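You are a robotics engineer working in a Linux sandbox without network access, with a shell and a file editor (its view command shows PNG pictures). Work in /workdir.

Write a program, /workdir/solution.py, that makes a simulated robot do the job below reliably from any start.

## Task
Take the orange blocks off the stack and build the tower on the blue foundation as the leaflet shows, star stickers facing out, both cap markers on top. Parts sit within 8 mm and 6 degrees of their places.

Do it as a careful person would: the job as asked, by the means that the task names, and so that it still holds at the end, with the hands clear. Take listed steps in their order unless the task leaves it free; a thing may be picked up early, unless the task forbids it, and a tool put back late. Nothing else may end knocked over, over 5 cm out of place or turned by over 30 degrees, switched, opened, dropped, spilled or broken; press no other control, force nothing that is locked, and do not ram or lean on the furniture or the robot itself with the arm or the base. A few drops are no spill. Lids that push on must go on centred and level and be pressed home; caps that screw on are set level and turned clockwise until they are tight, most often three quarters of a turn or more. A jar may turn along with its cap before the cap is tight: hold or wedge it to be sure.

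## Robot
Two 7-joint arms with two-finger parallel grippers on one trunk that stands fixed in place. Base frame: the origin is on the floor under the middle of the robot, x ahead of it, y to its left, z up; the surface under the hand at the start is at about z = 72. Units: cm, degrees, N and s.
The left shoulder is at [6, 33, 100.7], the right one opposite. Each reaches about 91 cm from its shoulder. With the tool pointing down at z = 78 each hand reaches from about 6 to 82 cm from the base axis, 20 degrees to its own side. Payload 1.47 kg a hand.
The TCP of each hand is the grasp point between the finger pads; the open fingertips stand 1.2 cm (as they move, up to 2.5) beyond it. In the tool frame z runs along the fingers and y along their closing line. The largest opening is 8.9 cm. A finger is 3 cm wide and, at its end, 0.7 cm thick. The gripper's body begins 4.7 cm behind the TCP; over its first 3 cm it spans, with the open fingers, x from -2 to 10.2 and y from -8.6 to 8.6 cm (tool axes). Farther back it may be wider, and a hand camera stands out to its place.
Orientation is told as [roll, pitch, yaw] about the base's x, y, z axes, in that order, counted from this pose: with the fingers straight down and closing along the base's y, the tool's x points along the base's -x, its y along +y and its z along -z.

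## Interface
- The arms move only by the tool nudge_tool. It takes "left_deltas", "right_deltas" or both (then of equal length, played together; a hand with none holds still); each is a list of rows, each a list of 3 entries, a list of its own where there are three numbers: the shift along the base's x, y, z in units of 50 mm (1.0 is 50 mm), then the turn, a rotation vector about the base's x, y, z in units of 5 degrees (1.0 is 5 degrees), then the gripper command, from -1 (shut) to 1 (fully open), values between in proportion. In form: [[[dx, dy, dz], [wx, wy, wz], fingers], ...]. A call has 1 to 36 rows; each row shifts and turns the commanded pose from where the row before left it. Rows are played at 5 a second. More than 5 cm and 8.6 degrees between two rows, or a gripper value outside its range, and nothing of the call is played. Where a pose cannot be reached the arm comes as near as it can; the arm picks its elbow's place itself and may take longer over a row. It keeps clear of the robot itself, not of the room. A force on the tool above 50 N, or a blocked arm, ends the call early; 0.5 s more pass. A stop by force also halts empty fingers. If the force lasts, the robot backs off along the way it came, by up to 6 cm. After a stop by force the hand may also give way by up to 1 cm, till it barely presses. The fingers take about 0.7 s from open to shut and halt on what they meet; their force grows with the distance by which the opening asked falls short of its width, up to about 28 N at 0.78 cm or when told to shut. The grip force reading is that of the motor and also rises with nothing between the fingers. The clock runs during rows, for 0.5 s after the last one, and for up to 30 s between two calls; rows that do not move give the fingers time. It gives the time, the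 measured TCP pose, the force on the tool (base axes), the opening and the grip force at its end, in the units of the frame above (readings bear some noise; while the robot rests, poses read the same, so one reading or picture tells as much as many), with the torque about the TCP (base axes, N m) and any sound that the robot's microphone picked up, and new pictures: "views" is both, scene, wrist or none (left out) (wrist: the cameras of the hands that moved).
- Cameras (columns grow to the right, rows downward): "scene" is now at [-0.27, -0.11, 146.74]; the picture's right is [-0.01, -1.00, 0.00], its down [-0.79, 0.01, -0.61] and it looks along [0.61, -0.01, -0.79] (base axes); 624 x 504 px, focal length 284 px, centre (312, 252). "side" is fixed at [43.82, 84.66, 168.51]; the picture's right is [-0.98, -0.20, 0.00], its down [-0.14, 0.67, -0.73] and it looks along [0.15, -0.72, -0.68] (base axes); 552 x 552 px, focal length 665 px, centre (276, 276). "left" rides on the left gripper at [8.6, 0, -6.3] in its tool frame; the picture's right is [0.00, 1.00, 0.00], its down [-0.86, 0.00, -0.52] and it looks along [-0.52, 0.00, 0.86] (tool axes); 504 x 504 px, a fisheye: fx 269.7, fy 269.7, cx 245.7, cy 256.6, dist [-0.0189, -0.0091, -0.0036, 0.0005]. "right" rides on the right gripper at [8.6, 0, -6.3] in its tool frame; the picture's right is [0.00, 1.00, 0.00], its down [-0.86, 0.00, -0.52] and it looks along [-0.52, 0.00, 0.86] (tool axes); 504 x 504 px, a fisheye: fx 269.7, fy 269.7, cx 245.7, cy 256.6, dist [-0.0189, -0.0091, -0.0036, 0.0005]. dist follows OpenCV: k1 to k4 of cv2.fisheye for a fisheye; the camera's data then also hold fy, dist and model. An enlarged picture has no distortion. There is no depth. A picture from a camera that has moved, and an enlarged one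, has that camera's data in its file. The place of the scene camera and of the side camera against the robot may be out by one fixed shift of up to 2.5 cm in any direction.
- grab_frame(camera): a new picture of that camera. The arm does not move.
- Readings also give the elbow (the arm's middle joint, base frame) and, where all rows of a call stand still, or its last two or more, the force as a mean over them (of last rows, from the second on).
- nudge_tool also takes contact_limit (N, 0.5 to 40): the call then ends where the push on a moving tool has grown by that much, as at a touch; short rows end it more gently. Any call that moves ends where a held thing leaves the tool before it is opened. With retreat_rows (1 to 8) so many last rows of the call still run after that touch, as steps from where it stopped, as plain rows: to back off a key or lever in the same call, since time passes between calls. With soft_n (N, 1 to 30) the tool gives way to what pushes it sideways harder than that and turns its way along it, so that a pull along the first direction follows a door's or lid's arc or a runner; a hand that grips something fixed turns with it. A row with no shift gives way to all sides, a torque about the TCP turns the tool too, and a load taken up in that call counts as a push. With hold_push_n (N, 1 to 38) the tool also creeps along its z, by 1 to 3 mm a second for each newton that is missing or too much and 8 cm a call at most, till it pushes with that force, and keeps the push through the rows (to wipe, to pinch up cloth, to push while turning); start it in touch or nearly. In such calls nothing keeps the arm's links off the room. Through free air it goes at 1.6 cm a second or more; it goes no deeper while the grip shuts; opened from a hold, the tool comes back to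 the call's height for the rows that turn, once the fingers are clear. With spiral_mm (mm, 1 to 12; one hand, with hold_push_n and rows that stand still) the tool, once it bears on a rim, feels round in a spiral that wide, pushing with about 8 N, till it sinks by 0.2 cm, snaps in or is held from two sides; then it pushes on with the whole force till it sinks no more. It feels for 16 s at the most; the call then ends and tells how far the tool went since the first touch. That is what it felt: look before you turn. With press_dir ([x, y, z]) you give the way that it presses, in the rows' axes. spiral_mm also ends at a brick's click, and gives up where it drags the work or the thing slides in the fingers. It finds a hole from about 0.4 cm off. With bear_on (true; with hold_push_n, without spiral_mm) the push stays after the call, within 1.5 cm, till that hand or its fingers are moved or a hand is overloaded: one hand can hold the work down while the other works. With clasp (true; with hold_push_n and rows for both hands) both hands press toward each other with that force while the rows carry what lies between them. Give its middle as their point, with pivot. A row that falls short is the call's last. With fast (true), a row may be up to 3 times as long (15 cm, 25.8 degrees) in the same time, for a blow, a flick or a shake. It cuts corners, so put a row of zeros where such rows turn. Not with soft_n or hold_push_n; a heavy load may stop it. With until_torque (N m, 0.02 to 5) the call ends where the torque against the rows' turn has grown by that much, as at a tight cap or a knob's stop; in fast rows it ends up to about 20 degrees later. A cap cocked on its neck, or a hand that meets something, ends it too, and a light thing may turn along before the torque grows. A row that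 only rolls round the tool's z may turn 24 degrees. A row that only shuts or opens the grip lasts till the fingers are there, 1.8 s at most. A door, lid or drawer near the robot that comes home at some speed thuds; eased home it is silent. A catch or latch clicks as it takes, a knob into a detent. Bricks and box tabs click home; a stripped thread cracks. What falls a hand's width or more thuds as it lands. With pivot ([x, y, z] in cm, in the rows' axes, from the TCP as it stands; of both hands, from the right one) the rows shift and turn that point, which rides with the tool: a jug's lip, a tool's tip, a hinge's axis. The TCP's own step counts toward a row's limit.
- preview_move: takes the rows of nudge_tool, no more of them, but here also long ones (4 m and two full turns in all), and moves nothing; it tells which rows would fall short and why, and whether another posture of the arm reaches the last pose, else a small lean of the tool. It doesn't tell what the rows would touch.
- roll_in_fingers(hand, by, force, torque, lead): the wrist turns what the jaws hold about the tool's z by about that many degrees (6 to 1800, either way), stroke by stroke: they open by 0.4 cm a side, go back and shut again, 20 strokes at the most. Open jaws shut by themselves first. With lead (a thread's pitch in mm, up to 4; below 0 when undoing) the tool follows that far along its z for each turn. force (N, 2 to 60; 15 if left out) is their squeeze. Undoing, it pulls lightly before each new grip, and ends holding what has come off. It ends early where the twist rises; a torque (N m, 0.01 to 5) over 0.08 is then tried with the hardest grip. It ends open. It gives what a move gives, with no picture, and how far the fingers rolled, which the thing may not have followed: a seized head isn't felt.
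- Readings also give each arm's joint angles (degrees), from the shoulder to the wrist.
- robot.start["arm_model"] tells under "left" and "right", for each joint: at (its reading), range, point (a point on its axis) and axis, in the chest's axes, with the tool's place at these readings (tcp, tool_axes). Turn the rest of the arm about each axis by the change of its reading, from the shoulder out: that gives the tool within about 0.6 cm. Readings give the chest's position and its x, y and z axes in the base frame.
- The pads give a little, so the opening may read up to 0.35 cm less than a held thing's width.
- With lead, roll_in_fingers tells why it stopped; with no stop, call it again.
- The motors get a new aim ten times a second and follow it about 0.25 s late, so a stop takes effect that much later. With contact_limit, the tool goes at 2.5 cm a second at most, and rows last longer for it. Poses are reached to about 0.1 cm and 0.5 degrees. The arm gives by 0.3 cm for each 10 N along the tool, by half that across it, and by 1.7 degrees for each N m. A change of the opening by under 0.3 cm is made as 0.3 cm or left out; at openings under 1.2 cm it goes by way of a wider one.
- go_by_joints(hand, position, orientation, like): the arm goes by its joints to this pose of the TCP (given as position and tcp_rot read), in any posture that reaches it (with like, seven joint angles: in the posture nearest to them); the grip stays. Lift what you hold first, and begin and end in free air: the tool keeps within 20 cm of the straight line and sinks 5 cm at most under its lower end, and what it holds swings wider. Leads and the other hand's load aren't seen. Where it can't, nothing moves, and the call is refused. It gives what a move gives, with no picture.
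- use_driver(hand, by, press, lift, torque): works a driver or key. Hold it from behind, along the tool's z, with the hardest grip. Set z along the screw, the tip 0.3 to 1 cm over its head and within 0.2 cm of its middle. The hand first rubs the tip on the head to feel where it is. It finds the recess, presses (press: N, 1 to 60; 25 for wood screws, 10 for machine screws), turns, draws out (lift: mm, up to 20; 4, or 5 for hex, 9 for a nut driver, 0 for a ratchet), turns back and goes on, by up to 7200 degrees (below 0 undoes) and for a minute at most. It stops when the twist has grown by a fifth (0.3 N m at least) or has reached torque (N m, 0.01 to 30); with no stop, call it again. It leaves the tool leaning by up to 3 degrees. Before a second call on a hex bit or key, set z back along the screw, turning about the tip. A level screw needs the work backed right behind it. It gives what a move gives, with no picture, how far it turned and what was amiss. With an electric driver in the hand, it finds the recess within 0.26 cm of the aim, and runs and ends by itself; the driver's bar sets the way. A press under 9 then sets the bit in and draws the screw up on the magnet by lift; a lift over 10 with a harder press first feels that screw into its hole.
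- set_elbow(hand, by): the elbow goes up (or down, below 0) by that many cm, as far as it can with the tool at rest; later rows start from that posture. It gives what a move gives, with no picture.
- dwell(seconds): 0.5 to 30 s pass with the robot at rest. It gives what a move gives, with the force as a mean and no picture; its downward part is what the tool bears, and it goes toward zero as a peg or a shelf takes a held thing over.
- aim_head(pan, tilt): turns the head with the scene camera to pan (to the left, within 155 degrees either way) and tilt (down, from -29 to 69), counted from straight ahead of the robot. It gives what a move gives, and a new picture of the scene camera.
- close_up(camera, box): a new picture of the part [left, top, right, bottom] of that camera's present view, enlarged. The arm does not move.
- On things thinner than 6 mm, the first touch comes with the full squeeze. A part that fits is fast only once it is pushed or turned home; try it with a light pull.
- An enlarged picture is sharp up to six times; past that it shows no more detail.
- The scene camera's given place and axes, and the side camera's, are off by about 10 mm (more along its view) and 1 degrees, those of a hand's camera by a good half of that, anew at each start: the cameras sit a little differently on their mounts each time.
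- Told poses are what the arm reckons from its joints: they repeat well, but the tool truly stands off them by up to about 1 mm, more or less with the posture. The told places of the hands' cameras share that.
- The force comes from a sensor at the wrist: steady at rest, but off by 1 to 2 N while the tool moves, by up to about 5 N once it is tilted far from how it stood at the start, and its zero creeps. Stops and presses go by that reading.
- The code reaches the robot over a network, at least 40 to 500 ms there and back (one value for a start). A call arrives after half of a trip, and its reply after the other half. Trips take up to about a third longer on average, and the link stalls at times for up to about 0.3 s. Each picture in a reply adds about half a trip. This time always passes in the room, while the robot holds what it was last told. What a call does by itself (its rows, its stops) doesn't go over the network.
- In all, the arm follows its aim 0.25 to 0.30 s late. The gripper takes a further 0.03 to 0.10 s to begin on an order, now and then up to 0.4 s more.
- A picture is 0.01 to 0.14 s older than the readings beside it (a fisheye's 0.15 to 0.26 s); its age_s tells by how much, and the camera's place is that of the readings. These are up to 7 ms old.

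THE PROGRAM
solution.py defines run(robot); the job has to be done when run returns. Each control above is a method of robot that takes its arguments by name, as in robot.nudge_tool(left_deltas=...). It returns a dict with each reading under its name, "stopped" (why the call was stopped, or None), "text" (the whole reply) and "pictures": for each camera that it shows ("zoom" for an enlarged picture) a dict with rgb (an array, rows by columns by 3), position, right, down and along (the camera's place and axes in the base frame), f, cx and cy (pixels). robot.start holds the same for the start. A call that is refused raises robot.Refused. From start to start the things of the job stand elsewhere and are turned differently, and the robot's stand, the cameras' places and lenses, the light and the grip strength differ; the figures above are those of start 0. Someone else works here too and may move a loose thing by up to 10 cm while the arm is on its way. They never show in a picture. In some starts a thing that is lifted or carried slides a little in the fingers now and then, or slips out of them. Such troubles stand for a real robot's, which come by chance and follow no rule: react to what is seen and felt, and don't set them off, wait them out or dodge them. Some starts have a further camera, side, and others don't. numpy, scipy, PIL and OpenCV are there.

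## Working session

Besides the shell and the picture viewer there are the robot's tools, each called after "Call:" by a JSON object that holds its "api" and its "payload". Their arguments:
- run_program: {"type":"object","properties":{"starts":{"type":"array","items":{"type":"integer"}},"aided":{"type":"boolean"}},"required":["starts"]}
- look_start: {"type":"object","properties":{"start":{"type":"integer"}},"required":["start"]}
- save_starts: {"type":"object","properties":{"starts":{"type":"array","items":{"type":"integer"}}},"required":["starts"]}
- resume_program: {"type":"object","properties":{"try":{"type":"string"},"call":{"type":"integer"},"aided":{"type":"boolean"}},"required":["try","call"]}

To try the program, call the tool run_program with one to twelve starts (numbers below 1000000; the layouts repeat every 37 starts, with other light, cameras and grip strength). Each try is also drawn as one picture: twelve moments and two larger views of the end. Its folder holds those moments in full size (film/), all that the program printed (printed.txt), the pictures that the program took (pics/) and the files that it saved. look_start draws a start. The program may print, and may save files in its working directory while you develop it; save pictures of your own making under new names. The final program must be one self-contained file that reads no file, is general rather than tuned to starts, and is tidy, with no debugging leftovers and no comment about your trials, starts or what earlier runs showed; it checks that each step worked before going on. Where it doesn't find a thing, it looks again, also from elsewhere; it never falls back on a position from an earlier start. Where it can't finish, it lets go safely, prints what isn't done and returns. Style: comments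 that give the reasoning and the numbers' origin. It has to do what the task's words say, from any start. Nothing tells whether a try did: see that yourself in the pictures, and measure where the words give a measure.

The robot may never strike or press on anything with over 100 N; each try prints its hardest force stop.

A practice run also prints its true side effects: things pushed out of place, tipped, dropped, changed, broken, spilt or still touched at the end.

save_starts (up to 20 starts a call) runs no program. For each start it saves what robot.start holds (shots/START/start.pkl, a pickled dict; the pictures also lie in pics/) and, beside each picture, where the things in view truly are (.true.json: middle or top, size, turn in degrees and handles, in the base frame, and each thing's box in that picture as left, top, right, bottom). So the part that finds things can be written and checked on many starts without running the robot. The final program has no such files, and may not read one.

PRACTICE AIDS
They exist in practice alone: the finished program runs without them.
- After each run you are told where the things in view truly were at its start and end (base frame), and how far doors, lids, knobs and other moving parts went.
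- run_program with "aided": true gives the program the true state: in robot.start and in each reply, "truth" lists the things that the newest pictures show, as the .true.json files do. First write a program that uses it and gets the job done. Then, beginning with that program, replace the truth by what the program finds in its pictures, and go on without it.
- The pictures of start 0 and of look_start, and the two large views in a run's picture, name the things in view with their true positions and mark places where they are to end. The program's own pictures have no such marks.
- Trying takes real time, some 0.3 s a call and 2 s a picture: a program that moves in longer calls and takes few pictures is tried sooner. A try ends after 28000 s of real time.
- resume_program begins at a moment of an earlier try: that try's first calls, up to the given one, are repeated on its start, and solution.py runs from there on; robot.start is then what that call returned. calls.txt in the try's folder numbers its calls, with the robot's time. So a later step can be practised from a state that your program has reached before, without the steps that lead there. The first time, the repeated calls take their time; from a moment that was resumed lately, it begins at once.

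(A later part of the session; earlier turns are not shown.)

```bash
cd /workdir && cat src/20_motion.py src/22_joints.py src/25_arm.py
```

```text
# ---------------------------------------------------------------- reach and free paths

def fingertip(gap):
    """How far the fingertips stand beyond the TCP: 1.2 cm when open, 2.5 cm when shut, on an arc."""
    return np.interp(gap, [0, 3, 5.3, 7.1, 8.9], [2.5, 2.4, 2.1, 1.75, 1.2])


def body_points(gap):
    """Points on the hull of the hand in the tool frame, taken from pictures of it; the fingers are left out."""
    return np.vstack([grid([-1, 1], [-gap / 2 - 4.1, gap / 2 + 4.1], [-5.6]),       # knuckles
                      grid([-2.1, 2.1], [-4.8, 0, 4.8], [-4.7]),                    # body
                      grid([-2.9, 2.9], [-4.8, 0, 4.8], [-10]),
                      grid([-3.6, 3.6], [-4.5, 0, 4.5], [-14, -18, -22, -27]),      # flange and last link
                      grid([-5.3], [-2.2, 2.2], [-7.8, -11.4]),                     # the box on its back
                      grid([7.5, 10.2], [-1.4, 1.4], [-6.2, -9.5])])                # camera


def finger_points(gap):
    return grid([-1.5, 1.5], [-gap / 2 - 1.1, 0, gap / 2 + 1.1], [fingertip(gap), -2])


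def hand_points(gap):
    return np.vstack([body_points(gap), finger_points(gap)])


def to_coordinates(T):
    """A tool pose as x, y, z, yaw and the two parts of its lean; a carried part stays level as yaw runs."""
    M = T[:3, :3] @ DOWN
    quaternion = Rotation.from_matrix(M).as_quat()
    yaw = wrap(2 * np.degrees(np.arctan2(quaternion[2], quaternion[3])))
    return np.r_[T[:3, 3], yaw, turn_vector(turn([0, 0, -yaw]) @ M)[:2]]


def to_poses(coordinates):
    c = np.atleast_2d(coordinates)
    zero = np.zeros(len(c))
    T = np.tile(np.eye(4), (len(c), 1, 1))
    T[:, :3, :3] = turn(np.c_[zero, zero, c[:, 3]]) @ turn(np.c_[c[:, 4:], zero]) @ DOWN
    T[:, :3, 3] = c[:, :3]
    return T


# Weights that make cm and degrees comparable: a row may take 5 cm or 8.6 degrees.
EFFORT = np.array([1, 1, 1, 0.5, 0.5, 0.5])


def measured(path):
    """The length of a path of coordinates, and a function that gives its points at any distances along it."""
    run = np.r_[0, np.cumsum(np.linalg.norm(np.diff(path, axis=0) * EFFORT, axis=1) + 1e-6)]
    return run[-1], lambda distance: np.stack([np.interp(distance, run, column) for column in path.T], 1)


def along(path):
    """Poses about 2.5 cm apart along a path of coordinates."""
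    length, at = measured(path)
    return to_poses(at(np.linspace(0, length, int(length / 2.5) + 2)))


class Reach:
    """What one arm can reach, from the link lengths in robot.start['arm_model']."""
    SPARE = 0.6          # cm kept from the full stretch
    NEAREST = 22.0       # cm from shoulder to wrist, below which the arm folds onto itself
    TRUNK = 36.0         # nearer than this x, a carried block could swing against the robot's trunk
    ROLL_GAP = 18.0      # the last joint stops 5 degrees short of camera-to-shoulder; the rest is for the elbow's swing

    def __init__(self, start, hand):
        self.joints = Joints(start, hand)
        self.shoulder, elbow, wrist = self.joints.points[[1, 3, 5]]
        tool_z, tcp = self.joints.tool[:3, 2], self.joints.tool[:3, 3]
        self.upper, self.fore = np.linalg.norm(elbow - self.shoulder), np.linalg.norm(wrist - elbow)
        self.behind = (tcp - wrist) @ tool_z                 # the wrist lies this far behind the TCP ...
        self.aside = np.linalg.norm(tcp - wrist - self.behind * tool_z)    # ... and this far off its axis

    def wrist(self, T):
        """The wrist's place nearest the shoulder, and its bearing round the tool's z from the camera."""
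        on_axis = T[..., :3, 3] - self.behind * T[..., :3, 2]
        x, y = (np.sum((self.shoulder - on_axis) * T[..., :3, k], -1) for k in (0, 1))
        roll = np.arctan2(y, x)
        side = np.cos(roll)[..., None] * T[..., :3, 0] + np.sin(roll)[..., None] * T[..., :3, 1]
        return on_axis + self.aside * side, np.degrees(roll)

    def spare(self, T):
        """The stretch left at each pose, in cm; below 0 where it is out of reach."""
        wrist, roll = self.wrist(T)
        distance = np.linalg.norm(wrist - self.shoulder, axis=-1)
        spare = self.upper + self.fore - self.SPARE - distance
        return np.where((distance > self.NEAREST) & (abs(roll) > self.ROLL_GAP), spare, -99)

    def balls(self, T, points, margin):
        """Balls round the given tool points and along the forearm, with the elbow up."""
        wrist = self.wrist(T)[0]
        line = wrist - self.shoulder
        distance = np.linalg.norm(line, axis=-1, keepdims=True)
        line = line / distance
        up = np.array([0, 0, 1.0]) - line * line[..., 2:]
        up /= np.linalg.norm(up, axis=-1, keepdims=True)
        along = (self.upper ** 2 - self.fore ** 2 + distance ** 2) / (2 * distance)
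        elbow = self.shoulder + along * line + np.sqrt(np.maximum(self.upper ** 2 - along ** 2, 0)) * up
        # The elbow swings as it likes, so only half of its height over the line is counted on.
        elbow = (elbow + self.shoulder + along * line) / 2
        forearm = np.stack([wrist + share * (elbow - wrist) for share in (0, 0.2, 0.4, 0.6, 0.8)], -2)
        radii = np.r_[np.zeros(len(points)), np.full(5, 6.0)] + margin
        return np.concatenate([apply(T, points), forearm], -2), radii

    def clear(self, T, points, obstacles, margin):
        return obstacles.lift_needed(*self.balls(T, points, margin)) <= 0

    def perch(self, T, obstacles):
        """A pose over T, or nearer the shoulder, that is high enough to be left or reached by the joints.

        Such a move may sink by 5 cm, and the fingertips stand 2.5 cm lower still.
        """
        T = raised(T, max(obstacles.top + 9 - T[2, 3], 0))
        outward = np.r_[T[:2, 3] - self.shoulder[:2], 0]
        radius = np.linalg.norm(outward)
        poses = shifted([T] * 20, np.outer(np.linspace(min(radius, 62), 30, 20) / radius - 1, outward))
        return poses[np.argmax(self.spare(poses) > 2)]

    def routes(self, start, goal, points, obstacles, margin, headroom):
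        """Free paths between two poses as rows of coordinates, the plainest first.

        After the straight line come ways that are straight or bent over the ground, and as low as they can be:
        the height follows what has to be passed, plus as much of the headroom as the arm can reach.
        """
        a, b = to_coordinates(start), to_coordinates(goal)
        short = wrap(b[3] - a[3])
        line = np.array([a, np.r_[b[:3], a[3] + short, b[4:]]])
        if (self.spare(along(line)) >= -0.2).all() and self.clear(along(line), points, obstacles, margin + 1).all():
            yield line
        inward = self.shoulder[:2] - (a[:2] + b[:2]) / 2
        inward /= np.linalg.norm(inward)
        timings = ((0, 1), (0.25, 0.75), (0, 0.5), (0.5, 1))          # when along the way the hand turns
        for bend, spin, (begin, end) in itertools.product((0, 8, 16, 26, -10), (short, short - 360 * np.sign(short)), timings):
            step = np.r_[b[:2] - a[:2], 0, spin, b[4:] - a[4:]]
            s = np.linspace(0, 1, int((np.linalg.norm(step * EFFORT) + 2 * abs(bend)) / 1.5) + 3)
            path = a + np.outer(s, step)
            path[:, 3:] = a[3:] + np.outer(np.clip((s - begin) / (end - begin), 0, 1), step[3:])
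            path[:, :2] += np.outer(np.sin(np.pi * s) * bend, inward)
            path[:, 0] = np.maximum(path[:, 0], min(a[0], b[0], self.TRUNK))
            path[:, 2] = min(a[2], b[2])
            path = self._with_heights(path, a[2], b[2], points, obstacles, margin, headroom)
            if path is not None:
                yield path

    def route(self, angles, start, goal, points, obstacles, margin, headroom):
        """The first free path that the arm can follow with ease from this posture, else the best one, or None."""
        best, most = None, -0.1
        for path in itertools.islice(self.routes(start, goal, points, obstacles, margin, headroom), 12):
            room = self.joints.room(angles[None], along(path), obstacles)[0]
            if room > most:
                best, most = path, room
            if most > 0.5:
                break
        return best

    def _with_heights(self, path, first, last, points, obstacles, margin, headroom):
        T = to_poses(path)
        if (abs(self.wrist(T)[1]) < self.ROLL_GAP).any():
            return None
        need = path[:, 2] + obstacles.lift_needed(*self.balls(T, points, margin))
        need = ndimage.maximum_filter1d(need, 3)          # covers what lies between two samples
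        need[[0, -1]] = np.maximum(need[[0, -1]], (first - headroom, last - headroom))
        # Rise once and sink once, with no dips between.
        hull = np.minimum(np.maximum.accumulate(need), np.maximum.accumulate(need[::-1])[::-1])
        for extra in np.linspace(headroom, 0, 4):
            height = hull + extra
            if extra == headroom:                         # with reach to spare, ramps replace the steps
                distance = abs(np.subtract.outer(*[np.arange(len(path))] * 2))
                height = np.maximum(height, (height - 3.0 * distance).max(1))
            height = np.maximum(height, min(first, last))
            out = np.vstack([path[:1], path, path[-1:]])
            out[:, 2] = np.r_[first, max(height[0], first), height[1:-1], max(height[-1], last), last]
            T = to_poses(out[1:-1])
            if (self.spare(T) >= -0.2).all() and self.clear(T, points, obstacles, margin - 0.3).all():
                return out
        return None


def timed(path, speed):
    """The path cut into calls of at most 34 rows, which speed up and slow down gently and ease round corners."""
    length, at = measured(path)
    gain = 1.0           # cm per row per row: 0.25 m/s^2, far too little to swing a block in the fingers
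    for calls in itertools.count(1):
        pieces = []
        for begin, end in itertools.pairwise(np.linspace(0, length, calls + 1)):
            s = np.linspace(begin, end, int((end - begin) / 0.25) + 3)
            kink = np.linalg.norm((at(s - 1.5) + at(s + 1.5) - 2 * at(s)) * EFFORT, axis=1)
            limit = np.minimum(speed, 2.0 / (kink + 1e-6))
            limit[[0, -1]] = min(speed, 0.3)
            v = np.sqrt((limit ** 2 + 2 * gain * abs(s[:, None] - s)).min(1))
            clock = np.r_[0, np.cumsum(2 * np.diff(s) / (v[1:] + v[:-1]))]
            pieces.append(at(np.interp(np.linspace(0, clock[-1], int(clock[-1]) + 2), clock, s)))
        if max(map(len, pieces)) <= 35:
            return [to_poses(piece) for piece in pieces]



class Joints:
    """An arm's joints, from robot.start['arm_model'], to foresee what posture a path will leave it in.

    The arm follows rows with the least joint motion, so its posture depends on the whole way it has come.
    """

    def __init__(self, start, hand):
        model = start['arm_model'][hand]
        chest = pose(np.array(start['chest axes']).T, start['chest position'])
        self.rest, self.range = np.array(model['at']), np.array(model['range'])
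        self.points = apply(chest, model['point'])
        self.axes = np.array(model['axis']) @ chest[:3, :3].T
        self.axes /= np.linalg.norm(self.axes, axis=1, keepdims=True)
        self.tool = chest @ pose(Rotation.from_matrix(np.array(model['tool_axes']).T).as_matrix(), model['tcp'])
        self.twists = np.zeros((7, 4, 4))
        self.twists[:, :3, :3] = np.cross(np.eye(3), self.axes[:, None])
        self.twists[:, :3, 3] = np.cross(self.points, self.axes)

    def forward(self, angles):
        """The tool's pose, and each joint's point and axis, for one set of angles or a stack of them."""
        change = np.radians(angles - self.rest)[..., None, None]
        links = np.eye(4) + np.sin(change) * self.twists + (1 - np.cos(change)) * (self.twists @ self.twists)
        for k in range(1, 7):
            links[..., k, :, :] = links[..., k - 1, :, :] @ links[..., k, :, :]
        points = (links[..., :3, :3] @ self.points[..., None])[..., 0] + links[..., :3, 3]
        return links[..., 6, :, :] @ self.tool, points, (links[..., :3, :3] @ self.axes[..., None])[..., 0]

    def toward(self, angles, goals, free=np.ones(7)):
        """One step of least joint motion (in metres and radians, as the arm weighs them) for a stack of postures."""
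        T, points, axes = self.forward(angles)
        miss = np.c_[(goals[..., :3, 3] - T[:, :3, 3]) / 100,
                     np.radians(turn_vector(goals[..., :3, :3] @ T[:, :3, :3].swapaxes(1, 2)))]
        effect = np.concatenate([np.cross(axes, T[:, None, :3, 3] - points) / 100, axes], -1) * free[:, None]
        step = np.degrees(effect @ np.linalg.solve(effect.swapaxes(1, 2) @ effect + 1e-5 * np.eye(6), miss[..., None]))[..., 0]
        return angles + step / np.maximum(abs(step).max(1, keepdims=True) / 20, 1)

    def postures(self, T, swings):
        """Postures that reach a pose with the elbow up, swung aside by each of these angles of the third joint."""
        x, y = (T[:3, 3] - 20 * T[:3, 2] - self.points[0])[:2]           # about where the wrist is
        heading, mirror = np.degrees(np.arctan2(y, x)), np.sign(self.axes[0, 2])
        roll = wrap(heading - to_coordinates(T)[3] + 180)
        angles = np.array([(mirror * heading, 10, swing, 100, 0, 70, mirror * roll) for swing in swings])
        for _ in range(20):
            angles = self.toward(angles, T, np.array([1, 1, 0, 1, 1, 1, 1.0]))
        return wrap(angles)

    def balls(self, angles):
        """Balls round the elbow, forearm and wrist. The housings stand out 10 cm along their joints' axes."""
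        _, points, axes = self.forward(angles)
        elbow, wrist = points[..., 3, :], points[..., 5, :]
        tube = wrist + np.sum((elbow - wrist) * axes[..., 4, :], -1, keepdims=True) * axes[..., 4, :]
        balls = [wrist + share * (end - wrist) for end in (elbow, tube) for share in (0.2, 0.4, 0.6, 0.8)]
        balls += [point + side * axes[..., joint, :] for side in (-4, 4)
                  for point, joint in ((elbow, 3), (0.75 * elbow + 0.25 * wrist, 3), (wrist, 5), (0.8 * wrist + 0.2 * tube, 5))]
        return np.stack(balls, -2), np.full(len(balls), 6.0)

    def clear_between(self, first, last, obstacles):
        """Whether the hand and the links pass clear of things as all joints turn evenly between two postures."""
        angles = np.linspace(first, last, 25)
        hand = apply(self.forward(angles)[0], hand_points(OPEN))
        return max(obstacles.lift_needed(hand, 1.5).max(), obstacles.lift_needed(*self.balls(angles)).max()) < 0

    def room(self, starts, poses, obstacles):
        """How freely the arm gets along closely spaced poses from each posture: 1 is ample, below 0 it fails."""
        angles = [starts]
        for T in poses:
            angles.append(self.toward(self.toward(angles[-1], T), T))
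        angles = np.array(angles[1:])
        ends = np.minimum(angles - self.range[:, 0], self.range[:, 1] - angles).min((0, 2))
        miss = np.linalg.norm(self.forward(angles)[0][..., :3, 3] - poses[:, None, :3, 3], axis=-1).max(0)
        whirl = abs(np.diff(angles[..., ::2], axis=0)).max((0, 2))     # large near a singular posture
        clearance = -obstacles.lift_needed(*self.balls(angles)).max(0)
        return np.min([(ends - 3) / 15, (0.8 - miss) / 0.5, (20 - whirl) / 10, clearance / 4, np.ones(len(ends))], 0)

    def posture(self, poses, obstacles):
        """The best posture from which to go along these poses, and its room."""
        swings = np.arange(-60, 61, 15)
        starts = self.postures(poses[0], swings)
        room = self.room(starts, poses, obstacles)
        best = np.argmax(room - abs(swings) / 300)
        return starts[best], room[best]


# ---------------------------------------------------------------- moving an arm

OPEN = 8.9                       # the largest opening of the jaws
BRISK, STEADY, SLOW = 4.0, 3.0, 0.8      # cm per row: empty, carrying, and close to things


class Arm:
    """One arm, with its latest readings."""

    def __init__(self, robot, hand):
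        self.robot, self.hand, self.reach = robot, hand, Reach(robot.start, hand)
        self.load = self.held = None     # the part in the fingers, and its pose in the tool frame
        self.note(robot.start)
        self.aim = self.T            # the commanded pose, from which the next rows count
        self.opening = OPEN          # the commanded opening

    def note(self, reply):
        tilt = Rotation.from_euler('xyz', reply[f'{self.hand}_tcp_rot'], degrees=True).as_matrix()
        self.T = pose(tilt @ DOWN, reply[f'{self.hand}_position'])
        self.gap = reply[f'{self.hand}_finger_gap']
        self.angles = np.array(reply[f'{self.hand}_joint angles'], float)
        if self.load:
            self.load.T = self.T @ self.held

    def settle(self, aim):
        """The tool scatters round its aim by 0.1 cm and 0.5 degrees; only a clear miss is taken over in full."""
        distance, angle = difference(aim, self.T)
        self.aim = between(aim, self.T, 1.0 if distance > 0.5 or angle > 2 else 0.25)

    def play(self, poses, **options):
        """One call through the given poses. Returns why it was stopped, or None."""
        poses = [self.aim, *poses]
        fingers = float(np.clip(2 * self.opening / OPEN - 1, -1, 1))
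        rows = [[((B[:3, 3] - A[:3, 3]) / 5).tolist(), (turn_vector(B[:3, :3] @ A[:3, :3].T) / 5).tolist(), fingers]
                for A, B in itertools.pairwise(poses)]
        reply = self.robot.nudge_tool(**{f'{self.hand}_deltas': rows}, **options)
        self.note(reply)
        aim = poses[-1]
        if reply['stopped']:         # the command then stays where the tool got to on its way
            passed = [between(A, B, share) for A, B in itertools.pairwise(poses) for share in np.linspace(0, 1, 9)]
            aim = min(passed, key=lambda P: np.dot(difference(P, self.T), (1, 0.3)))
        self.settle(aim)
        if self.load and (self.gap < CAP_WALL / 2 or 'left the tool' in (reply['stopped'] or '')):
            kind, self.load = self.load.kind, None
            raise Trouble(f'a {kind} slipped out of the {self.hand} hand')
        return reply['stopped']

    def through(self, poses):
        """One call through free air."""
        stopped = self.play(poses)
        if stopped:
            raise Trouble(f'the {self.hand} arm was stopped: {stopped}')
        distance, angle = difference(self.T, poses[-1])
        if distance > 1.5 or angle > 4:
            raise Trouble(f'the {self.hand} arm fell short by {distance:.1f} cm and {angle:.0f} degrees')

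    def follow(self, path, speed):
        for piece in timed(path, speed):
            self.through(piece[1:])

    def swing(self, angles):
        """Goes by the joints to a posture. Returns whether it got there."""
        goal = self.reach.joints.forward(angles)[0]
        try:
            reply = self.robot.go_by_joints(
                hand=self.hand, position=goal[:3, 3].tolist(), like=angles.tolist(),
                orientation=Rotation.from_matrix(goal[:3, :3] @ DOWN).as_euler('xyz', degrees=True).tolist())
        except self.robot.Refused:
            return False
        self.note(reply)
        self.settle(goal)
        return not reply['stopped']

    def legs(self, goals, step):
        """Poses along straight legs from the commanded pose through the goals."""
        poses = []
        for A, B in itertools.pairwise([self.aim, *goals]):
            count = int(max(np.multiply(difference(A, B), (1, 0.5))) / step) + 1
            poses += [between(A, B, k / count) for k in range(1, count + 1)]
        return poses if len(poses) <= 36 else self.legs(goals, 1.2 * step)

    def feel(self, goals, force):
        """Goes through nearby poses and stops at a touch of that force. Returns why it stopped, or None."""
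        return self.play(self.legs(goals, 0.45), contact_limit=force)     # guarded rows go 0.5 cm at most

    def glide(self, goals, speed=SLOW):
        """Goes through nearby poses in free air."""
        self.through(self.legs(goals, speed))

    def jaws(self, opening):
        self.opening = opening
        self.play([self.aim] * 2)    # the first row lasts till the fingers are there, the second lets them settle
```

```bash
cd /workdir && cat src/30_view.py src/32_fit.py
```

```text
# ---------------------------------------------------------------- pictures

# What a pixel shows. PALE is a dull orange, as under a highlight; BLIND is the robot itself or the lens's rim.
OTHER, ORANGE, BLUE, PURPLE, RED, DARK, PALE, BLIND = range(8)
COLOUR = {'block': ORANGE, 'cap': PURPLE, 'foundation': BLUE, 'stack': RED, 'leaflet': OTHER}


def classify(rgb):
    """The colour class of each pixel. Wood has the blocks' hue but at most two thirds of their saturation."""
    hue, saturation, value = cv2.split(cv2.cvtColor(cv2.blur(rgb, (3, 3)), cv2.COLOR_RGB2HSV))
    vivid = saturation > 0.93 - (value - 40) * 0.0018         # a dark pixel needs more, as wood too is richer in the shade
    return np.select([(hue > 195) & (hue < 242) & (saturation > 0.35) & (value > 24),
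                      (hue >= 240) & (hue < 348) & (saturation * value > 7.5) & (value > 16),      # pale where it shines
                      value < 32,
                      (hue > 17) & (hue < 45) & vivid,
                      ((hue <= 17) | (hue > 345)) & (saturation > 0.45),
                      (hue > 17) & (hue < 28) & (saturation > 0.3) & (value > 150)],
                     [BLUE, PURPLE, DARK, ORANGE, RED, PALE], OTHER).astype(np.uint8)


def hand_boxes(gap):
    """Boxes round the fingers, their links, the gripper's body and the wrist, in the tool frame."""
    spans = [((-2.4, 2.4), (-5.4, 5.4), (-12, -4.3)), ((-5.5, 10.5), (-5, 5), (-30, -9))]
    for side in (-1, 1):
        spans += [((-1.8, 1.8), side * (gap / 2 + np.array([-0.2, 1.6])), (-3.5, fingertip(gap) + 0.3)),
                  ((-1.8, 1.8), side * (gap / 2 + np.array([-0.6, 3.4])), (-7, -2.0))]
    spans = np.array(spans)
    return spans.mean(2), abs(np.diff(spans)[..., 0]) / 2


def enter(T, boxes, origin, rays):
    """How far each ray goes till it enters one of the boxes (middles, half sizes) at pose T; infinite if it misses."""
    middles, halves = boxes
    origin, rays = (origin - T[:3, 3]) @ T[:3, :3], np.float32(rays @ T[:3, :3])
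    line, size = middles[0] - origin, np.linalg.norm(abs(middles - middles[0]) + halves, axis=1).max()
    toward = np.maximum(rays @ line, 0) ** 2 > line @ line - size ** 2
    aimed = rays[toward, None] + np.float32(1e-9)
    middle, half = np.float32(middles - origin) / aimed, np.float32(halves) / abs(aimed)
    near, far = (middle - half).max(2), (middle + half).min(2)
    distance = np.full(len(rays), np.inf)
    distance[toward] = np.where((near < far) & (near > 0), near, np.inf).min(1)
    return distance


def cast(parts, origin, rays):
    """How far each ray goes till it meets one of the parts, and that part's colour."""
    distances = np.array([np.full(len(rays), np.inf)] + [enter(part.T, part.boxes(), origin, rays) for part in parts])
    return distances.min(0), np.array([OTHER] + [COLOUR[part.kind] for part in parts])[distances.argmin(0)]


class Camera:
    """A hand's fisheye camera: its lens, and how it sits on its mount."""

    def __init__(self, picture):
        self.focal, self.centre = np.float32([picture['f'], picture['fy']]), np.float32([picture['cx'], picture['cy']])
        self.angles = np.linspace(0, 1.4, 200)                # radians off the axis ...
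        self.radii = self.angles * np.polyval([*picture['dist'][::-1], 1], self.angles ** 2)     # ... and in the picture
        self.size = picture['rgb'].shape[1::-1]
        # Maps of a whole picture are worked out for every other row and column only.
        self.coarse = self.rays(grid(*(np.arange(0.5, n, 2) for n in self.size[::-1]))[:, ::-1])
        self.mount = np.eye(4)       # from the told place to the true one

    def rays(self, pixels):
        flat = (pixels - self.centre) / self.focal
        radius = np.linalg.norm(flat, axis=-1, keepdims=True) + 1e-9
        angle = np.interp(radius, self.radii, self.angles)
        return np.concatenate([flat / radius * np.sin(angle), np.cos(angle)], -1)

    def pixels(self, points):
        aside = np.hypot(points[..., 0], points[..., 1]) + 1e-9
        radius = np.interp(np.arctan2(aside, points[..., 2]), self.angles, self.radii)
        return points[..., :2] * (radius / aside)[..., None] * self.focal + self.centre

    def filled(self, values):
        """A map of the whole picture from values for the coarse rays."""
        return cv2.resize(np.float32(values).reshape(self.size[1] // 2, -1), self.size, interpolation=cv2.INTER_NEAREST)

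    def index(self, pixels):
        """Rows and columns of pixels; those off the picture become its blind corner."""
        columns, rows = np.moveaxis(np.int32(pixels + 0.5), -1, 0)
        inside = (columns > 0) & (rows > 0) & (columns < self.size[0]) & (rows < self.size[1])
        return rows * inside, columns * inside


class View:
    """One picture of a hand camera, with the camera's pose (x right, y down, z along its view)."""
    FIELD = np.radians(62)           # the lens's black rim begins this far off its axis

    def __init__(self, picture, camera, arm, other):
        self.camera = camera
        self.slack = 0.06            # the cm and degrees by which an arm may stand off its told pose
        axes = Rotation.from_matrix(np.transpose([picture[axis] for axis in ('right', 'down', 'along')]))
        self.T = pose(axes.as_matrix(), picture['position']) @ camera.mount
        self.rgb = np.float32(picture['rgb'])
        self.smooth = cv2.GaussianBlur(self.rgb, (0, 0), 0.9)
        self.grain = np.median(np.linalg.norm(np.diff(self.smooth, axis=0), axis=2))      # the slope on a plain surface
        self.classes = classify(self.rgb)
        links, radii = other.reach.joints.balls(other.angles)
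        hidden = camera.coarse[:, 2] < np.cos(self.FIELD)
        for T, boxes in ((arm.T, hand_boxes(arm.gap)), (other.T, hand_boxes(other.gap)),
                         (np.eye(4), (links, np.outer(radii, [0.8] * 3)))):
            hidden |= np.isfinite(enter(T, boxes, self.T[:3, 3], camera.coarse @ self.T[:3, :3].T))
        self.classes[camera.filled(hidden) > 0] = BLIND

    def project(self, points):
        return self.camera.pixels((points - self.T[:3, 3]) @ self.T[:3, :3])

    def classes_at(self, pixels):
        return self.classes[self.camera.index(pixels)]

    def render(self, parts):
        """Maps of the distance and the colour of the part that each pixel should show."""
        return map(self.camera.filled, cast(parts, self.T[:3, 3], self.camera.coarse @ self.T[:3, :3].T))


# ---------------------------------------------------------------- fitting the known shapes to pictures

STICKER_END, STICKER_WRAP = 1.2, 1.75    # the sticker stops this short of a block's ends, and laps over its top
STUD_TOP = 4.85
SHADING = 0.3                            # the trust in an edge that shows by its shading alone
EDGE = np.dtype([('point', float, 3), ('along', float, 3), ('faces', float, (2, 3)), ('radius', float),
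                 ('colour', int), ('trust', float), ('tag', int)])


def box_edges(middle, half, radius, corner, colour, trust, tag=0):
    """Points 1 cm apart on a box's edges, up to its round corners. Each lies on the axis of the edge's rounding."""
    rows = []
    for axis, signs in itertools.product(range(3), grid([-1, 1], [-1, 1])):
        along, faces = np.eye(3)[axis], np.delete(np.eye(3), axis, 0) * signs[:, None]
        reach = max(half[axis] - corner, 0)
        rows += [(middle + faces.sum(0) * (np.array(half) - radius) + along * s, along, faces, radius, colour, trust, tag + (2 if axis == 2 else int(faces[1, 2] < 0)))
                 for s in np.linspace(-reach, reach, int(2 * reach) + 2)]
    return np.array(rows, EDGE)


def upper(edges):
    return edges[edges['faces'][:, 1, 2] > 0]


def drawn(edges):
    """The edges round a box's top as lines on its surface, which show from any side."""
    lines = upper(edges)
    lines['faces'][:, 1] = lines['faces'][:, 0]
    return lines


def edges_of(kind, starred):
    half, colour = np.array(BODY[kind]) / 2, COLOUR[kind]
    middle = half * (0, 0, 1)
    if kind in ('block', 'cap'):
        edges = box_edges(middle, half, 0.4 if kind == 'block' else 0.6, 0.9, colour, 1.0)
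    else:                            # a plate's sides are black, so its colour ends all round its top
        edges = drawn(box_edges(middle, half - (0.08, 0.08, 0), 0.0, 2.0, colour, 1.0))
    if kind == 'cap':                # its mouth shows only as a shadow's edge
        mouth = box_edges(middle, half - (CAP_WALL, CAP_WALL, 0), 0.0, 0.7, OTHER, 1.0, 30)
        edges = np.concatenate([edges, drawn(mouth)])
    if kind in ('block', 'cap'):     # so do the sockets, once a part has fallen over
        socket = np.array([SOCKET, SOCKET, 0]) / 2
        edges = np.concatenate([edges] + [drawn(box_edges(hole, socket, 0.0, 1.0, OTHER, 1.0, 40))
                                          for hole in Part(kind, None).sockets()])
    if starred:                      # on the sticker's side the orange ends where the sticker laps over the top
        lap = drawn(box_edges(middle, half - (STICKER_END, STICKER_WRAP, 0), 0.0, 0.5, colour, 0.7, 20))
        edges = np.concatenate([edges[(edges['faces'][:, :, 1] >= 0).all(1) | (edges['radius'] == 0)], lap[lap['faces'][:, 0, 1] < 0]])
    stud = np.array([STUD_TOP, STUD_TOP, STUD_HEIGHT]) / 2
    return np.concatenate([edges] + [upper(box_edges(foot + stud * (0, 0, 1), stud, 0.4, 1.1, colour, 0.7, 10))
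                                     for foot in Part(kind, None).studs()])


EDGES = {(kind, starred): edges_of(kind, starred) for kind in BODY for starred in (False, True)}
MARK = np.dtype([('point', float, 3), ('radius', float), ('normal', float, 3), ('pixel_size', float), ('trust', float), ('hoped', float),
                 ('tag', int), ('pixel', float, 2), ('alike', bool), ('offset', float), ('peak', float)])


def outline(view, part, parts):
    """The edges of a part that show in a view: each with its pixel, its outward way there, and what lies behind it."""
    edges = EDGES[part.kind, part.starred]
    origin = apply(inverse(part.T), [view.T[:3, 3]])[0]
    out = np.cross(edges['along'], edges['point'] - origin)
    out /= np.linalg.norm(out, axis=1, keepdims=True) + 1e-9
    facing = np.einsum('nk,nfk->nf', out, edges['faces'])
    out *= np.sign(facing.sum(1, keepdims=True))
    points = apply(part.T, edges['point'] + out * edges['radius'][:, None])
    pixels = view.project(points)
    height = (origin[2] - edges['point'][:, 2]) * np.where(edges['point'][:, 2] > 0, 1, -1)     # over a line's face
    shown = (facing.prod(1) > 0) & ((edges['radius'] > 0) | (height > 1))
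    shown &= view.classes_at(pixels) != BLIND
    edges, points, pixels, out = edges[shown], points[shown], pixels[shown], out[shown] @ part.T[:3, :3].T
    rays = points + 0.35 * out - view.T[:3, 3]                # rays that pass just outside the edges
    distance = np.linalg.norm(rays, axis=1)
    reached, behind = cast(parts, view.T[:3, 3], rays / distance[:, None])
    tangent = view.project(points + 0.05 * edges['along'] @ part.T[:3, :3].T) - pixels
    across = tangent[:, ::-1] * (1, -1) / (np.linalg.norm(tangent, axis=1, keepdims=True) + 1e-9)
    across *= np.sign(np.sum(across * (view.project(points + 0.05 * out) - pixels), 1, keepdims=True))
    alike = np.where(edges['radius'] > 0, behind == edges['colour'], edges['colour'] == OTHER)
    shown = (reached > distance - 1.0) & ~(alike & (edges['faces'][:, 1, 2] < 0))     # a joint between layers hardly shows
    return edges[shown], pixels[shown], across[shown], distance[shown], alike[shown]


def measure(view, part, parts, reach):
    """Looks for a part's edges in a view, within reach (cm) of where they should be.

    An edge is the steepest change of colour where the part's colour ends. Before something of the same colour
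    only the shading changes, which is trusted less. Each find is a plane through the camera that touches the edge.
    """
    edges, pixels, across, distance, alike = outline(view, part, parts)
    if not len(edges):
        return np.zeros(0, MARK)
    pixel_size = distance / view.camera.focal[0]
    step = np.maximum(reach / pixel_size / 10, 0.7)
    steps = np.arange(-15, 16)
    line = pixels[:, None] + (step[:, None] * steps)[..., None] * across[:, None]
    classes = view.classes_at(line)
    profile = cv2.remap(view.smooth, np.float32(line), None, cv2.INTER_LINEAR)
    slope = np.linalg.norm(np.gradient(profile, axis=1), axis=2)
    own = classes == edges['colour'][:, None]
    foreign = ~own & (classes != BLIND) & ((classes != PALE) | (edges['colour'][:, None] != ORANGE))
    side = np.array([0, 1, 1, 1, 0, 0, 0, 0, 0, 0, 0]) / 3
    ends = ndimage.correlate1d(1.0 * own, side, 1) * ndimage.correlate1d(1.0 * foreign, side[::-1], 1) > 0.6
    trust = np.where(ends & ~alike[:, None], 1, SHADING)
    peaks = (slope == ndimage.maximum_filter1d(slope, 3, 1)) & (slope > (1 + 2 * view.grain) * np.sqrt(step[:, None])) & (abs(steps) <= 10)
    peaks &= ~ndimage.maximum_filter1d(classes == BLIND, 5, 1)
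    strength = peaks * np.sqrt(slope) * trust * (1 - 0.005 * steps ** 2)
    best = np.clip(strength.argmax(1), 1, len(steps) - 2)
    before, peak, after = np.take_along_axis(slope, best[:, None] + (-1, 0, 1), 1).T
    offset = step * (steps[best] + np.clip((before - after) / (2 * (before - 2 * peak + after) - 1e-6), -0.5, 0.5))
    found = pixels + offset[:, None] * across
    rays = view.camera.rays(found)
    normal = np.cross(rays, edges['along'] @ part.T[:3, :3].T @ view.T[:3, :3])
    normal *= np.sign(np.sum(normal * (view.camera.rays(found + across) - rays), 1, keepdims=True))
    marks = np.zeros(len(edges), MARK)
    marks['point'], marks['radius'], marks['pixel_size'] = edges['point'], edges['radius'], pixel_size
    marks['normal'] = normal / (np.linalg.norm(normal, axis=1, keepdims=True) + 1e-9)
    marks['hoped'] = edges['trust'] * np.where(alike, SHADING, 1)
    marks['trust'] = edges['trust'] * (trust * peaks)[np.arange(len(best)), best]
    marks['tag'], marks['pixel'], marks['alike'], marks['offset'], marks['peak'] = edges['tag'], found, alike, offset, peak
    return marks


def misses(view, part, marks):
    """By how much (cm) the part stands out beyond each found edge, and the edge's point and normal in the room."""
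    points, normals = apply(part.T, marks['point']), marks['normal'] @ view.T[:3, :3].T
    return np.sum((points - view.T[:3, 3]) * normals, 1) + marks['radius'], points, normals


class Freedom:
    """Leave for some parts or views to move, by about these cm and degrees along and about the axes of a frame.

    Without a frame each moves in its own, as all views of one camera do when it sits off on its mount.
    """

    def __init__(self, things, spread, frame=None):
        self.things, self.spread, self.frame = things, np.array(spread, float), frame
        self.amount = np.zeros(6)    # in units of the spread

    def motion(self):
        change = self.amount * self.spread
        return pose(turn(change[3:]), change[:3])

    def effect(self, thing):
        """The shift and turn about the room's origin that one unit of each amount gives the thing."""
        frame = thing.T if self.frame is None else self.frame
        axes = frame[:3, :3]
        effect = np.block([[axes, np.cross(frame[:3, 3], axes.T).T], [np.zeros((3, 3)), axes]])
        return effect * self.spread * np.repeat([1, np.pi / 180], 3)


def adjust(pairs, parts, freedoms, reaches):
    """Uses the freedoms to lay the fitted parts' edges on those in the views, looking less far round each time."""
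    first = {thing: thing.T for freedom in freedoms for thing in freedom.things}
    for reach in reaches:
        found = [(view, part, measure(view, part, parts, reach)) for view, part in pairs]
        for _ in range(3):
            effects = {thing: np.hstack([freedom.effect(thing) if thing in freedom.things else np.zeros((6, 6))
                                         for freedom in freedoms]) for thing in {*itertools.chain(*pairs)}}
            matrix, pull = np.eye(6 * len(freedoms)), -np.concatenate([freedom.amount for freedom in freedoms])
            for view, part, marks in found:
                miss, points, normals = misses(view, part, marks)
                # Neighbouring finds err together, so each counts as if it were good to a pixel and a millimetre only.
                noise = marks['pixel_size'] + 0.1
                weight = (marks['trust'] / noise) ** 2 / (1 + (miss / (marks['pixel_size'] + reach / 5)) ** 2) ** 2
                slopes, effect = np.c_[normals, np.cross(points, normals)], effects[part] - effects[view]
                matrix += effect.T @ (slopes.T * weight @ slopes) @ effect
                pull -= effect.T @ (slopes.T @ (weight * miss))
            for freedom, change in zip(freedoms, np.linalg.solve(matrix, pull).reshape(-1, 6)):
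                freedom.amount += change
            for thing, T in first.items():
                for freedom in freedoms:
                    if thing in freedom.things:
                        frame = T if freedom.frame is None else freedom.frame
                        T = frame @ freedom.motion() @ inverse(frame) @ T
                thing.T = T
    return found


def agreement(found, parts):
    """The share of these parts' edges that were found where they now lie, and how much edge was looked for."""
    got = hoped = 0.0
    for view, part, marks in found:
        if part in parts:
            got += marks['trust'] @ (abs(misses(view, part, marks)[0]) < 0.12 + marks['pixel_size'])
            hoped += marks['hoped'].sum()
    return got / (hoped + 1e-9), hoped
```

```bash
cd /workdir && cat src/34_search.py src/36_eyes.py
```

```text
# ---------------------------------------------------------------- finding a thing that may be anywhere

# The leaflet's coloured pictures: colour, middle (to the left and up the page) and half size.
PRINT = ((BLUE, 15.1, 19.3, 2.8, 0.8), (ORANGE, 4.9, 20.2, 3.2, 1.0), (ORANGE, -5.8, 21.1, 2.8, 0.9),
         (ORANGE, -15.3, 20.6, 3.0, 1.0), (ORANGE, 14.9, 8.6, 1.2, 0.9), (ORANGE, -5.4, 5.8, 3.0, 1.6),
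         (ORANGE, -15.5, 6.5, 3.5, 1.5))
PATCH = np.dtype([('point', np.float32, 3), ('area', np.float32, 3), ('colour', int)])    # area: along the normal


def surface(parts, spacing):
    """Small coloured patches all over the outside of some parts, in the frame of the first."""
    if parts[0].kind == 'leaflet':
        page = upright(-LEAFLET[0] / 2, 0, 0) @ pose(turn([0, LEAFLET_LEAN, 0]))
        return np.array([(apply(page, [(0, y + u * wide, up + v * high)])[0], -page[:3, 0] * wide * high / 2, colour)
                         for colour, y, up, wide, high in PRINT for u, v in grid([-0.9, -0.3, 0.3, 0.9], [-0.7, 0.7])], PATCH)
    rows, frames = [], [inverse(parts[0].T) @ part.T for part in parts]
    for part, T in zip(parts, frames):
        for (number, (middle, half)), axis, sign in itertools.product(enumerate(zip(*part.boxes())), range(3), (-1, 1)):
            if number or part.kind in GRIPS or (axis, sign) == (2, 1):       # a plate's sides are black
                normal = sign * np.eye(3)[axis]
                counts = np.where(normal, 1, np.ceil(2 * half / spacing)).astype(int)
                points = middle + half * (normal + grid(*[(np.arange(n) + 0.5) * 2 / n - 1 for n in counts]))
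                sticker = part.starred & (points[:, 1] < STICKER_WRAP - BODY['block'][1] / 2) & (normal[2] >= 0) & \
                    (abs(points[:, 0]) < BODY['block'][0] / 2 - STICKER_END)
                area = T[:3, :3] @ normal * np.prod(np.delete(2 * half / counts, axis))
                rows += [(point, area, colour) for point, colour in zip(apply(T, points), np.where(sticker, DARK, COLOUR[part.kind]))]
    patches = np.array(rows, PATCH)
    outside = patches['point'] + 0.5 * patches['area'] / np.linalg.norm(patches['area'], axis=1, keepdims=True)
    for part, T in zip(parts, frames):
        middles, halves = part.boxes()
        free = ~(abs(apply(inverse(T), outside)[:, None] - middles) < halves + 0.2).all(2).any(1)
        patches, outside = patches[free], outside[free]
    return patches


class Evidence:
    """What some views show beyond the parts that are already accounted for."""
    # Classes that tell neither for nor against a colour: deep shade, highlights, and the red plate's glow.
    SILENT = {ORANGE: (RED, PALE), BLUE: (DARK, ORANGE), PURPLE: (DARK, RED), RED: (ORANGE, PALE), DARK: (OTHER, RED)}

    def __init__(self, views, parts, hit=1.0, miss=1.0, blur=9):
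        self.views, self.parts, self.depths, self.gains = views, parts, [], []
        for view in views:
            depth, known = view.render(parts)
            leaflet = np.isfinite(depth) & (known == COLOUR['leaflet'])      # its print has all the colours
            gain = np.zeros((*depth.shape, BLIND), np.float32)
            for colour, silent in self.SILENT.items():
                explained = cv2.dilate(np.uint8((known == colour) | leaflet), np.ones((3, 3))) > 0
                gain[..., colour] = np.where(view.classes == colour, hit * ~explained, -miss * ~np.isin(view.classes, silent))
            self.depths.append(np.where(view.classes == BLIND, 0, depth))
            self.gains.append(cv2.blur(gain, (blur, blur)))

    def weigh(self, patches, poses):
        """For a shape at each of the poses: pixels that it would explain less those against it, and all that it fills."""
        gain, filled = np.zeros((2, len(poses)))
        for view, depth, gains in zip(self.views, self.depths, self.gains):
            for some in np.array_split(np.arange(len(poses)), len(poses) * len(patches) // 100000 + 1):
                seen = np.float32(inverse(view.T) @ poses[some])
                points = apply(seen, patches['point'])
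                facing = -np.einsum('hnk,hnk->hn', points, patches['area'] @ seen[:, :3, :3].swapaxes(1, 2))
                which, patch = np.nonzero(facing > 0)
                points = points[which, patch]
                distance = np.sqrt(np.einsum('nk,nk->n', points, points))
                rows, columns = view.camera.index(view.camera.pixels(points))
                area = facing[which, patch] * view.camera.focal.prod() / distance ** 3 * (distance < depth[rows, columns] + 0.5)
                gain[some] += np.bincount(which, area * gains[rows, columns, patches['colour'][patch]], len(some))
                filled[some] += np.bincount(which, area, len(some))
        return gain, filled

    def overlap(self, part, poses):
        """How deep the part's body would lie in the table or in other parts at each of the poses, on average."""
        middle, half = (box[0] for box in part.boxes())
        points = np.float32(apply(poses, middle + half * grid(*[np.linspace(-0.95, 0.95, n) for n in (6, 4, 4)])))
        depth = np.maximum(TABLE - points[..., 2], 0)
        for other in self.parts:
            middle, half = (np.float32(box[0]) for box in other.boxes())
            near = np.linalg.norm(poses[:, :3, 3] - other.T[:3, 3], axis=1) < 45
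            inside = half - abs(apply(np.float32(inverse(other.T)), points[near]) - middle)
            depth[near] = np.maximum(depth[near], inside.min(2))
        return depth.mean(1)

    def merit(self, group, spacing):
        """A function that rates poses for a group of parts."""
        patches = surface(group, spacing)

        def rate(poses):
            gain, filled = self.weigh(patches, poses)
            return gain - filled * self.overlap(group[0], poses)
        return rate


def scattered(poses, centre, spread, random):
    """The poses, each shifted and turned about its own centre point by about these cm and degrees in the room's axes."""
    noise = random.normal(size=(len(poses), 6)) * spread
    out = np.array(poses)
    middle = apply(out, [centre])[:, 0]
    out[:, :3, :3] = turn(noise[:, 3:]) @ out[:, :3, :3]
    out[:, :3, 3] = middle + noise[:, :3] - out[:, :3, :3] @ centre
    return out


def evolve(merit, seeds, centre, spread, random):
    """The best pose near the seeds: the best few are varied again and again, each time a little less."""
    poses, merits = seeds, merit(seeds)
    for scale in np.geomspace(1, 0.06, 12):
        best = np.argsort(-merits)[:30]
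        new = scattered(np.repeat(poses[best], 10, 0), centre, scale * np.array(spread), random)
        poses, merits = np.concatenate([poses[best], new]), np.r_[merits[best], merit(new)]
    return poses[merits.argmax()]


# ---------------------------------------------------------------- keeping track of the things

# How far off a pose may be before a fit, in cm and degrees along and about the thing's axes.
FLAT = (1, 1, 0, 0, 0, 2)                        # a thing that stands on the table ...
STILL = (0.15, 0.15, 0, 0, 0, 0.4)               # ... and has not moved since it was last measured
LOOSE = (0.6, 0.6, 0.6, 4, 4, 4)                 # a part that lies anyhow
PLAY = (0.15, 0.15, 0, 0, 0, 0.5)                # a part on studs
GRIPPED = (0.2, 0.05, 0.1, 0.3, 0.3, 0.3)        # a part between the pads, in the tool's axes ...
SLID = (0, 0, 0.8, 0, 0, 0)                      # ... and as it slides down under its weight
MOUNT = (0.7, 0.7, 0.7, 0.5, 0.5, 0.5)           # a camera on its mount, as the task gives it
WIDE, NARROW = (2.0, 1.2, 0.7, 0.5), (1.5, 0.9, 0.55, 0.4)     # how far edges are looked for, round by round
SEARCHED = ((20, -90), (105, 90))                # x and y of all that the arms could reach, and some more


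def full_stack():
    """The stack as it comes: six blocks, the starred ones at its side, and four more on top."""
    plate = Part('stack', np.eye(4))
    return [plate] + [Part('block', upright(x * PITCH, y * PITCH, PLATE + layer * LAYER), y < 0, plate)
                      for layer in (0, 1) for x in (-1, 1) for y in (-1, 0, 1)[layer:]]


class Eyes:
    """Keeps the world in step with what the hand cameras show."""

    def __init__(self, robot, world, arms):
        self.robot, self.world, self.arms = robot, world, arms
        self.cameras, self.calibrated = {}, False
        self.random = np.random.default_rng(0)

    def look(self, arm):
        picture = self.robot.grab_frame(camera=arm.hand)['pictures'][arm.hand]
        if arm.hand not in self.cameras:
            self.cameras[arm.hand] = Camera(picture)
        return View(picture, self.cameras[arm.hand], arm, self.arms[other_hand(arm.hand)])

    def loads(self):
        return {arm.load: arm.T for arm in self.arms.values()}

    def anywhere(self, count, turns=180):
        """Random upright poses all over the table."""
        poses = np.tile(np.eye(4), (count, 1, 1))
        poses[:, :3, :3] = turn(np.outer(self.random.uniform(-turns, turns, count), (0, 0, 1)))
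        poses[:, :2, 3], poses[:, 2, 3] = self.random.uniform(*SEARCHED, (count, 2)), TABLE
        return poses

    def locate(self, views, group, seeds, miss=1.0):
        """The upright pose near the seeds that suits a group's colours best, and the share of it that shows there."""
        evidence = Evidence(views, [part for part in self.world.parts if part not in group], miss=miss)
        spacing = 3 if group[0].kind == 'cap' else 5.2
        T = evolve(evidence.merit(group, spacing), seeds, np.zeros(3), (3, 3, 0, 0, 0, 12), self.random)
        gain, filled = evidence.weigh(surface(group, spacing), T[None])
        return T, gain[0] / (filled[0] + 300)

    def fit(self, views, bases, reaches, spread, extra=()):
        """Fits the edges of some things and of all that stands on them. Returns the edges found."""
        parts, freedoms = [], [*extra] + [Freedom([view], [view.slack] * 6) for view in views]
        tools = self.loads()
        for base in bases:
            group = self.world.group(base)
            parts += group
            if base in tools:
                freedoms += [Freedom(group, GRIPPED, tools[base]), Freedom(group, SLID, np.eye(4))]
            else:
                freedoms += [Freedom(group, LOOSE if base.astray() else spread, base.T)]
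                freedoms += [Freedom([part], PLAY) for part in group[1:]]
        return adjust(list(itertools.product(views, parts)), self.world.parts, freedoms, reaches)

    def doubts(self, views, parts):
        """For each part, the pixels where the views show another colour than its own, and all its pixels."""
        evidence = Evidence(views, self.world.parts, hit=0.0, blur=1)
        gain, filled = np.hstack([evidence.weigh(surface([part], 1.5), part.T[None]) for part in parts])
        return -gain, filled + 100

    def unseen(self, views, found, parts):
        """Those of the parts whose edges or colours are not where they should be. A cap's floor shines almost white."""
        return [part for part, against, filled in zip(parts, *self.doubts(views, parts))
                for share, hoped in [agreement(found, [part])]
                if (share < 0.3 and hoped > 15) or against > filled * (0.6 if part.kind == 'cap' else 0.2)]

    def choose(self, views, base, poses):
        """Fits a thing from each of these poses and keeps the fit that explains the views best.

        An edge that is found counts for a fit and one that is missed against it, also on the other parts, which
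        the thing may hide. A hundred pixels of colour weigh as much as 1 cm of edge. The first pose is favoured.
        """
        world, group = self.world, self.world.group(base)
        others = [part for part in world.parts if part not in group]
        evidence, things = Evidence(views, others), world.parts + views
        before, trials = [thing.T for thing in things], []
        for T in poses:
            world.move(base, T)
            found = self.fit(views, [base], NARROW, FLAT if trials else STILL)
            after = [thing.T for thing in things]
            for view, old in zip(views, before[-len(views):]):
                view.T = old
            rest = [(view, part, measure(view, part, world.parts, NARROW[-1]))
                    for view in views for part in others if part.kind != 'leaflet' and len(poses) > 1]
            share, hoped = agreement(found + rest, world.parts)
            merit = (share - 0.4) * hoped + evidence.weigh(surface(group, 1.5), base.T[None])[0][0] / 100
            self.merits = [*getattr(self, 'merits', [])[:len(trials)], ((share - 0.4) * hoped, merit - (share - 0.4) * hoped, world.unlikely(base), base.T)]
            merit += len(views) * (2 * (not trials) - (0 if base in self.loads() else 10 * world.unlikely(base)))
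            trials.append((merit, found, after))
            for thing, old in zip(things, before):
                thing.T = old
        _, found, after = max(trials, key=lambda trial: trial[0])
        for thing, new in zip(things, after):
            thing.T = new
        return found

    def follow(self, views, base):
        """Fits a thing where it was, or where someone has pushed it to, which is at most 10 cm away."""
        seeds = scattered([base.T] * 1500, np.zeros(3), (6, 6, 0, 0, 0, 15), self.random)
        T = self.locate(views, self.world.group(base), seeds)[0]
        distance, angle = difference(base.T, T)
        if base.kind == 'cap':       # a quarter turn leaves it the same
            T = upright(*T[:3, 3], yaw_of(base.T) + wrap(yaw_of(T) - yaw_of(base.T), 90))
        return self.choose(views, base, [base.T, T] if distance < 13 and (distance > 1 or angle > 4) else [base.T])

    def shows(self, views, found, base):
        """Whether a plate and what stands on it show where they are held to be. Much of them may be hidden."""
        group = self.world.group(base)
        against, filled = self.doubts(views, group)
        self.debug = against.sum() / filled.sum()
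        return agreement(found, group)[0] > 0.3 and against.sum() < 0.15 * filled.sum()

    def confirm(self, views, part):
        """Measures a part's or a plate's pose from near by. Returns whether it shows."""
        base = part.plate or part
        seats = {other: inverse(base.T) @ other.T for other in self.world.group(base)[1:] if other is not part}
        found = self.last = self.follow(views, base)
        shows = (base.kind in GRIPS or self.shows(views, found, base)) and not (part.kind in GRIPS and self.unseen(views, found, [part]))
        for other, seat in seats.items():            # the others are seen too poorly from here to be corrected
            other.T = base.T @ seat
        return shows

    def check_grip(self, views, arm):
        """Measures how the load sits in the fingers, where it may have slid down. Returns whether it shows there."""
        part = arm.load
        found = self.last = self.choose(views, part, [part.T, raised(part.T, -1.5)])
        shows = not self.unseen(views, found, [part])
        arm.held = inverse(arm.T) @ part.T if shows else arm.held
        return shows

    def discover(self, views):
        """Finds the kit, and by it how the cameras sit on their mounts. Returns the things that do not show."""
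        world, missing = self.world, []
        world.parts = []
        for group in (full_stack(), [Part('foundation', np.eye(4))], [Part('cap', np.eye(4))], [Part('cap', np.eye(4))]):
            T, share = self.locate(views, group, self.anywhere(4000 if group[0].kind == 'cap' else 1500))
            world.parts += group
            world.move(group[0], T)
            missing += group[:1] if share < 0.25 else []
        bases = [part for part in world.parts if part.plate is None]
        world.stack, world.foundation = bases[:2]
        if missing:
            return missing
        if world.foundation.T[1, 0] > 0:             # its x is to run to the robot's right, as in the leaflet
            world.move(world.foundation, world.foundation.T @ upright(0, 0, 0, 180))
        mounts = {camera: Freedom([view for view in views if view.camera is camera], MOUNT) for camera in self.cameras.values()}
        self.fit(views, bases, WIDE, FLAT, mounts.values())
        for camera, freedom in mounts.items():
            camera.mount = freedom.motion()
        self.calibrated = True
        # The leaflet faces the robot. Its print is small and blurred, so a miss on it counts for little.
        leaflet = Part('leaflet', np.eye(4))
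        leaflet.T = self.locate(views, [leaflet], self.anywhere(30000, 40), 0.2)[0]
        world.parts.append(leaflet)
        return self.review(views)

    def find(self, views, part):
        """Searches for a block or cap that may lie anyhow, ever farther from where it was. Returns whether it shows."""
        merit = Evidence(views, [other for other in self.world.parts if other is not part]).merit([part], 2.3)
        centre = np.array([0, 0, BODY[part.kind][2] / 2])
        # The colours give the outline of its body. Only the edges tell which way its studs or its mouth face.
        turns = list(turn(np.outer((0, 90, 180, 270), (1, 0, 0))))
        if part.kind == 'cap':
            turns += [turn([0, 90, 0]), turn([0, -90, 0])]
        elif part.starred:
            turns += [R @ turn([0, 0, 180]) for R in turns]
        seats = np.array([plate.T @ T for plate, T in self.world.seats(part)])
        last, guesses = part.T, list(seats[np.argsort(-merit(seats))[:4]])
        for spread in (8, 15, 25, 45):
            seeds = scattered([last] * 4000, centre, (spread, spread, 0, 90, 90, 90), self.random)
            seeds[:, 2, 3] += self.random.uniform(TABLE + 4, max(last[2, 3] + 15, TABLE + 15), 4000) - apply(seeds, [centre])[:, 0, 2]
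            T = evolve(merit, seeds, centre, (3, 3, 3, 20, 20, 20), self.random)
            found = self.choose(views, part, [part.T] + guesses + [T @ pose(R, centre - R @ centre) for R in turns])
            guesses = []
            if agreement(found, [part])[0] > 0.65 and not self.unseen(views, found, [part]):
                return True
        return not self.unseen(views, found, [part]) and self.world.unlikely(part) < 0.7

    def recover(self, views, lost):
        """Puts parts back into the world where the views show them. Returns those that do not show."""
        world, missing = self.world, []
        world.parts = [part for part in world.parts if part not in lost]
        for part in sorted(lost, key=lambda part: (part.kind, not part.starred)):
            last = part.T
            part.plate, part.T = None, raised(last, 0.2)
            world.parts.append(part)
            if self.find(views, part):
                world.settle(part)
            else:
                part.T = last
                missing.append(world.parts.pop())
        return missing

    def review(self, views, doubtful=()):
        """Checks every thing against views of the whole table. Returns those that do not show anywhere."""
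        world = self.world
        lost = [part for part in doubtful if part.kind in GRIPS]
        world.parts = [part for part in world.parts if part not in lost]
        bases = [part for part in world.parts if part.plate is None and part.kind != 'leaflet']
        for base in bases:
            self.follow(views, base)
        # A dropped part is looked for first, as it may hide others; what it has knocked over comes after.
        missing = self.recover(views, lost)
        found = self.fit(views, [part for part in world.parts if part.plate is None and part.kind != 'leaflet'], NARROW[2:], STILL)
        missing += [plate for plate in (world.stack, world.foundation) if not self.shows(views, found, plate)]
        return missing + self.recover(views, self.unseen(
            views, found, [part for part in world.parts if part.kind in GRIPS and not world.covered(part)]))
```

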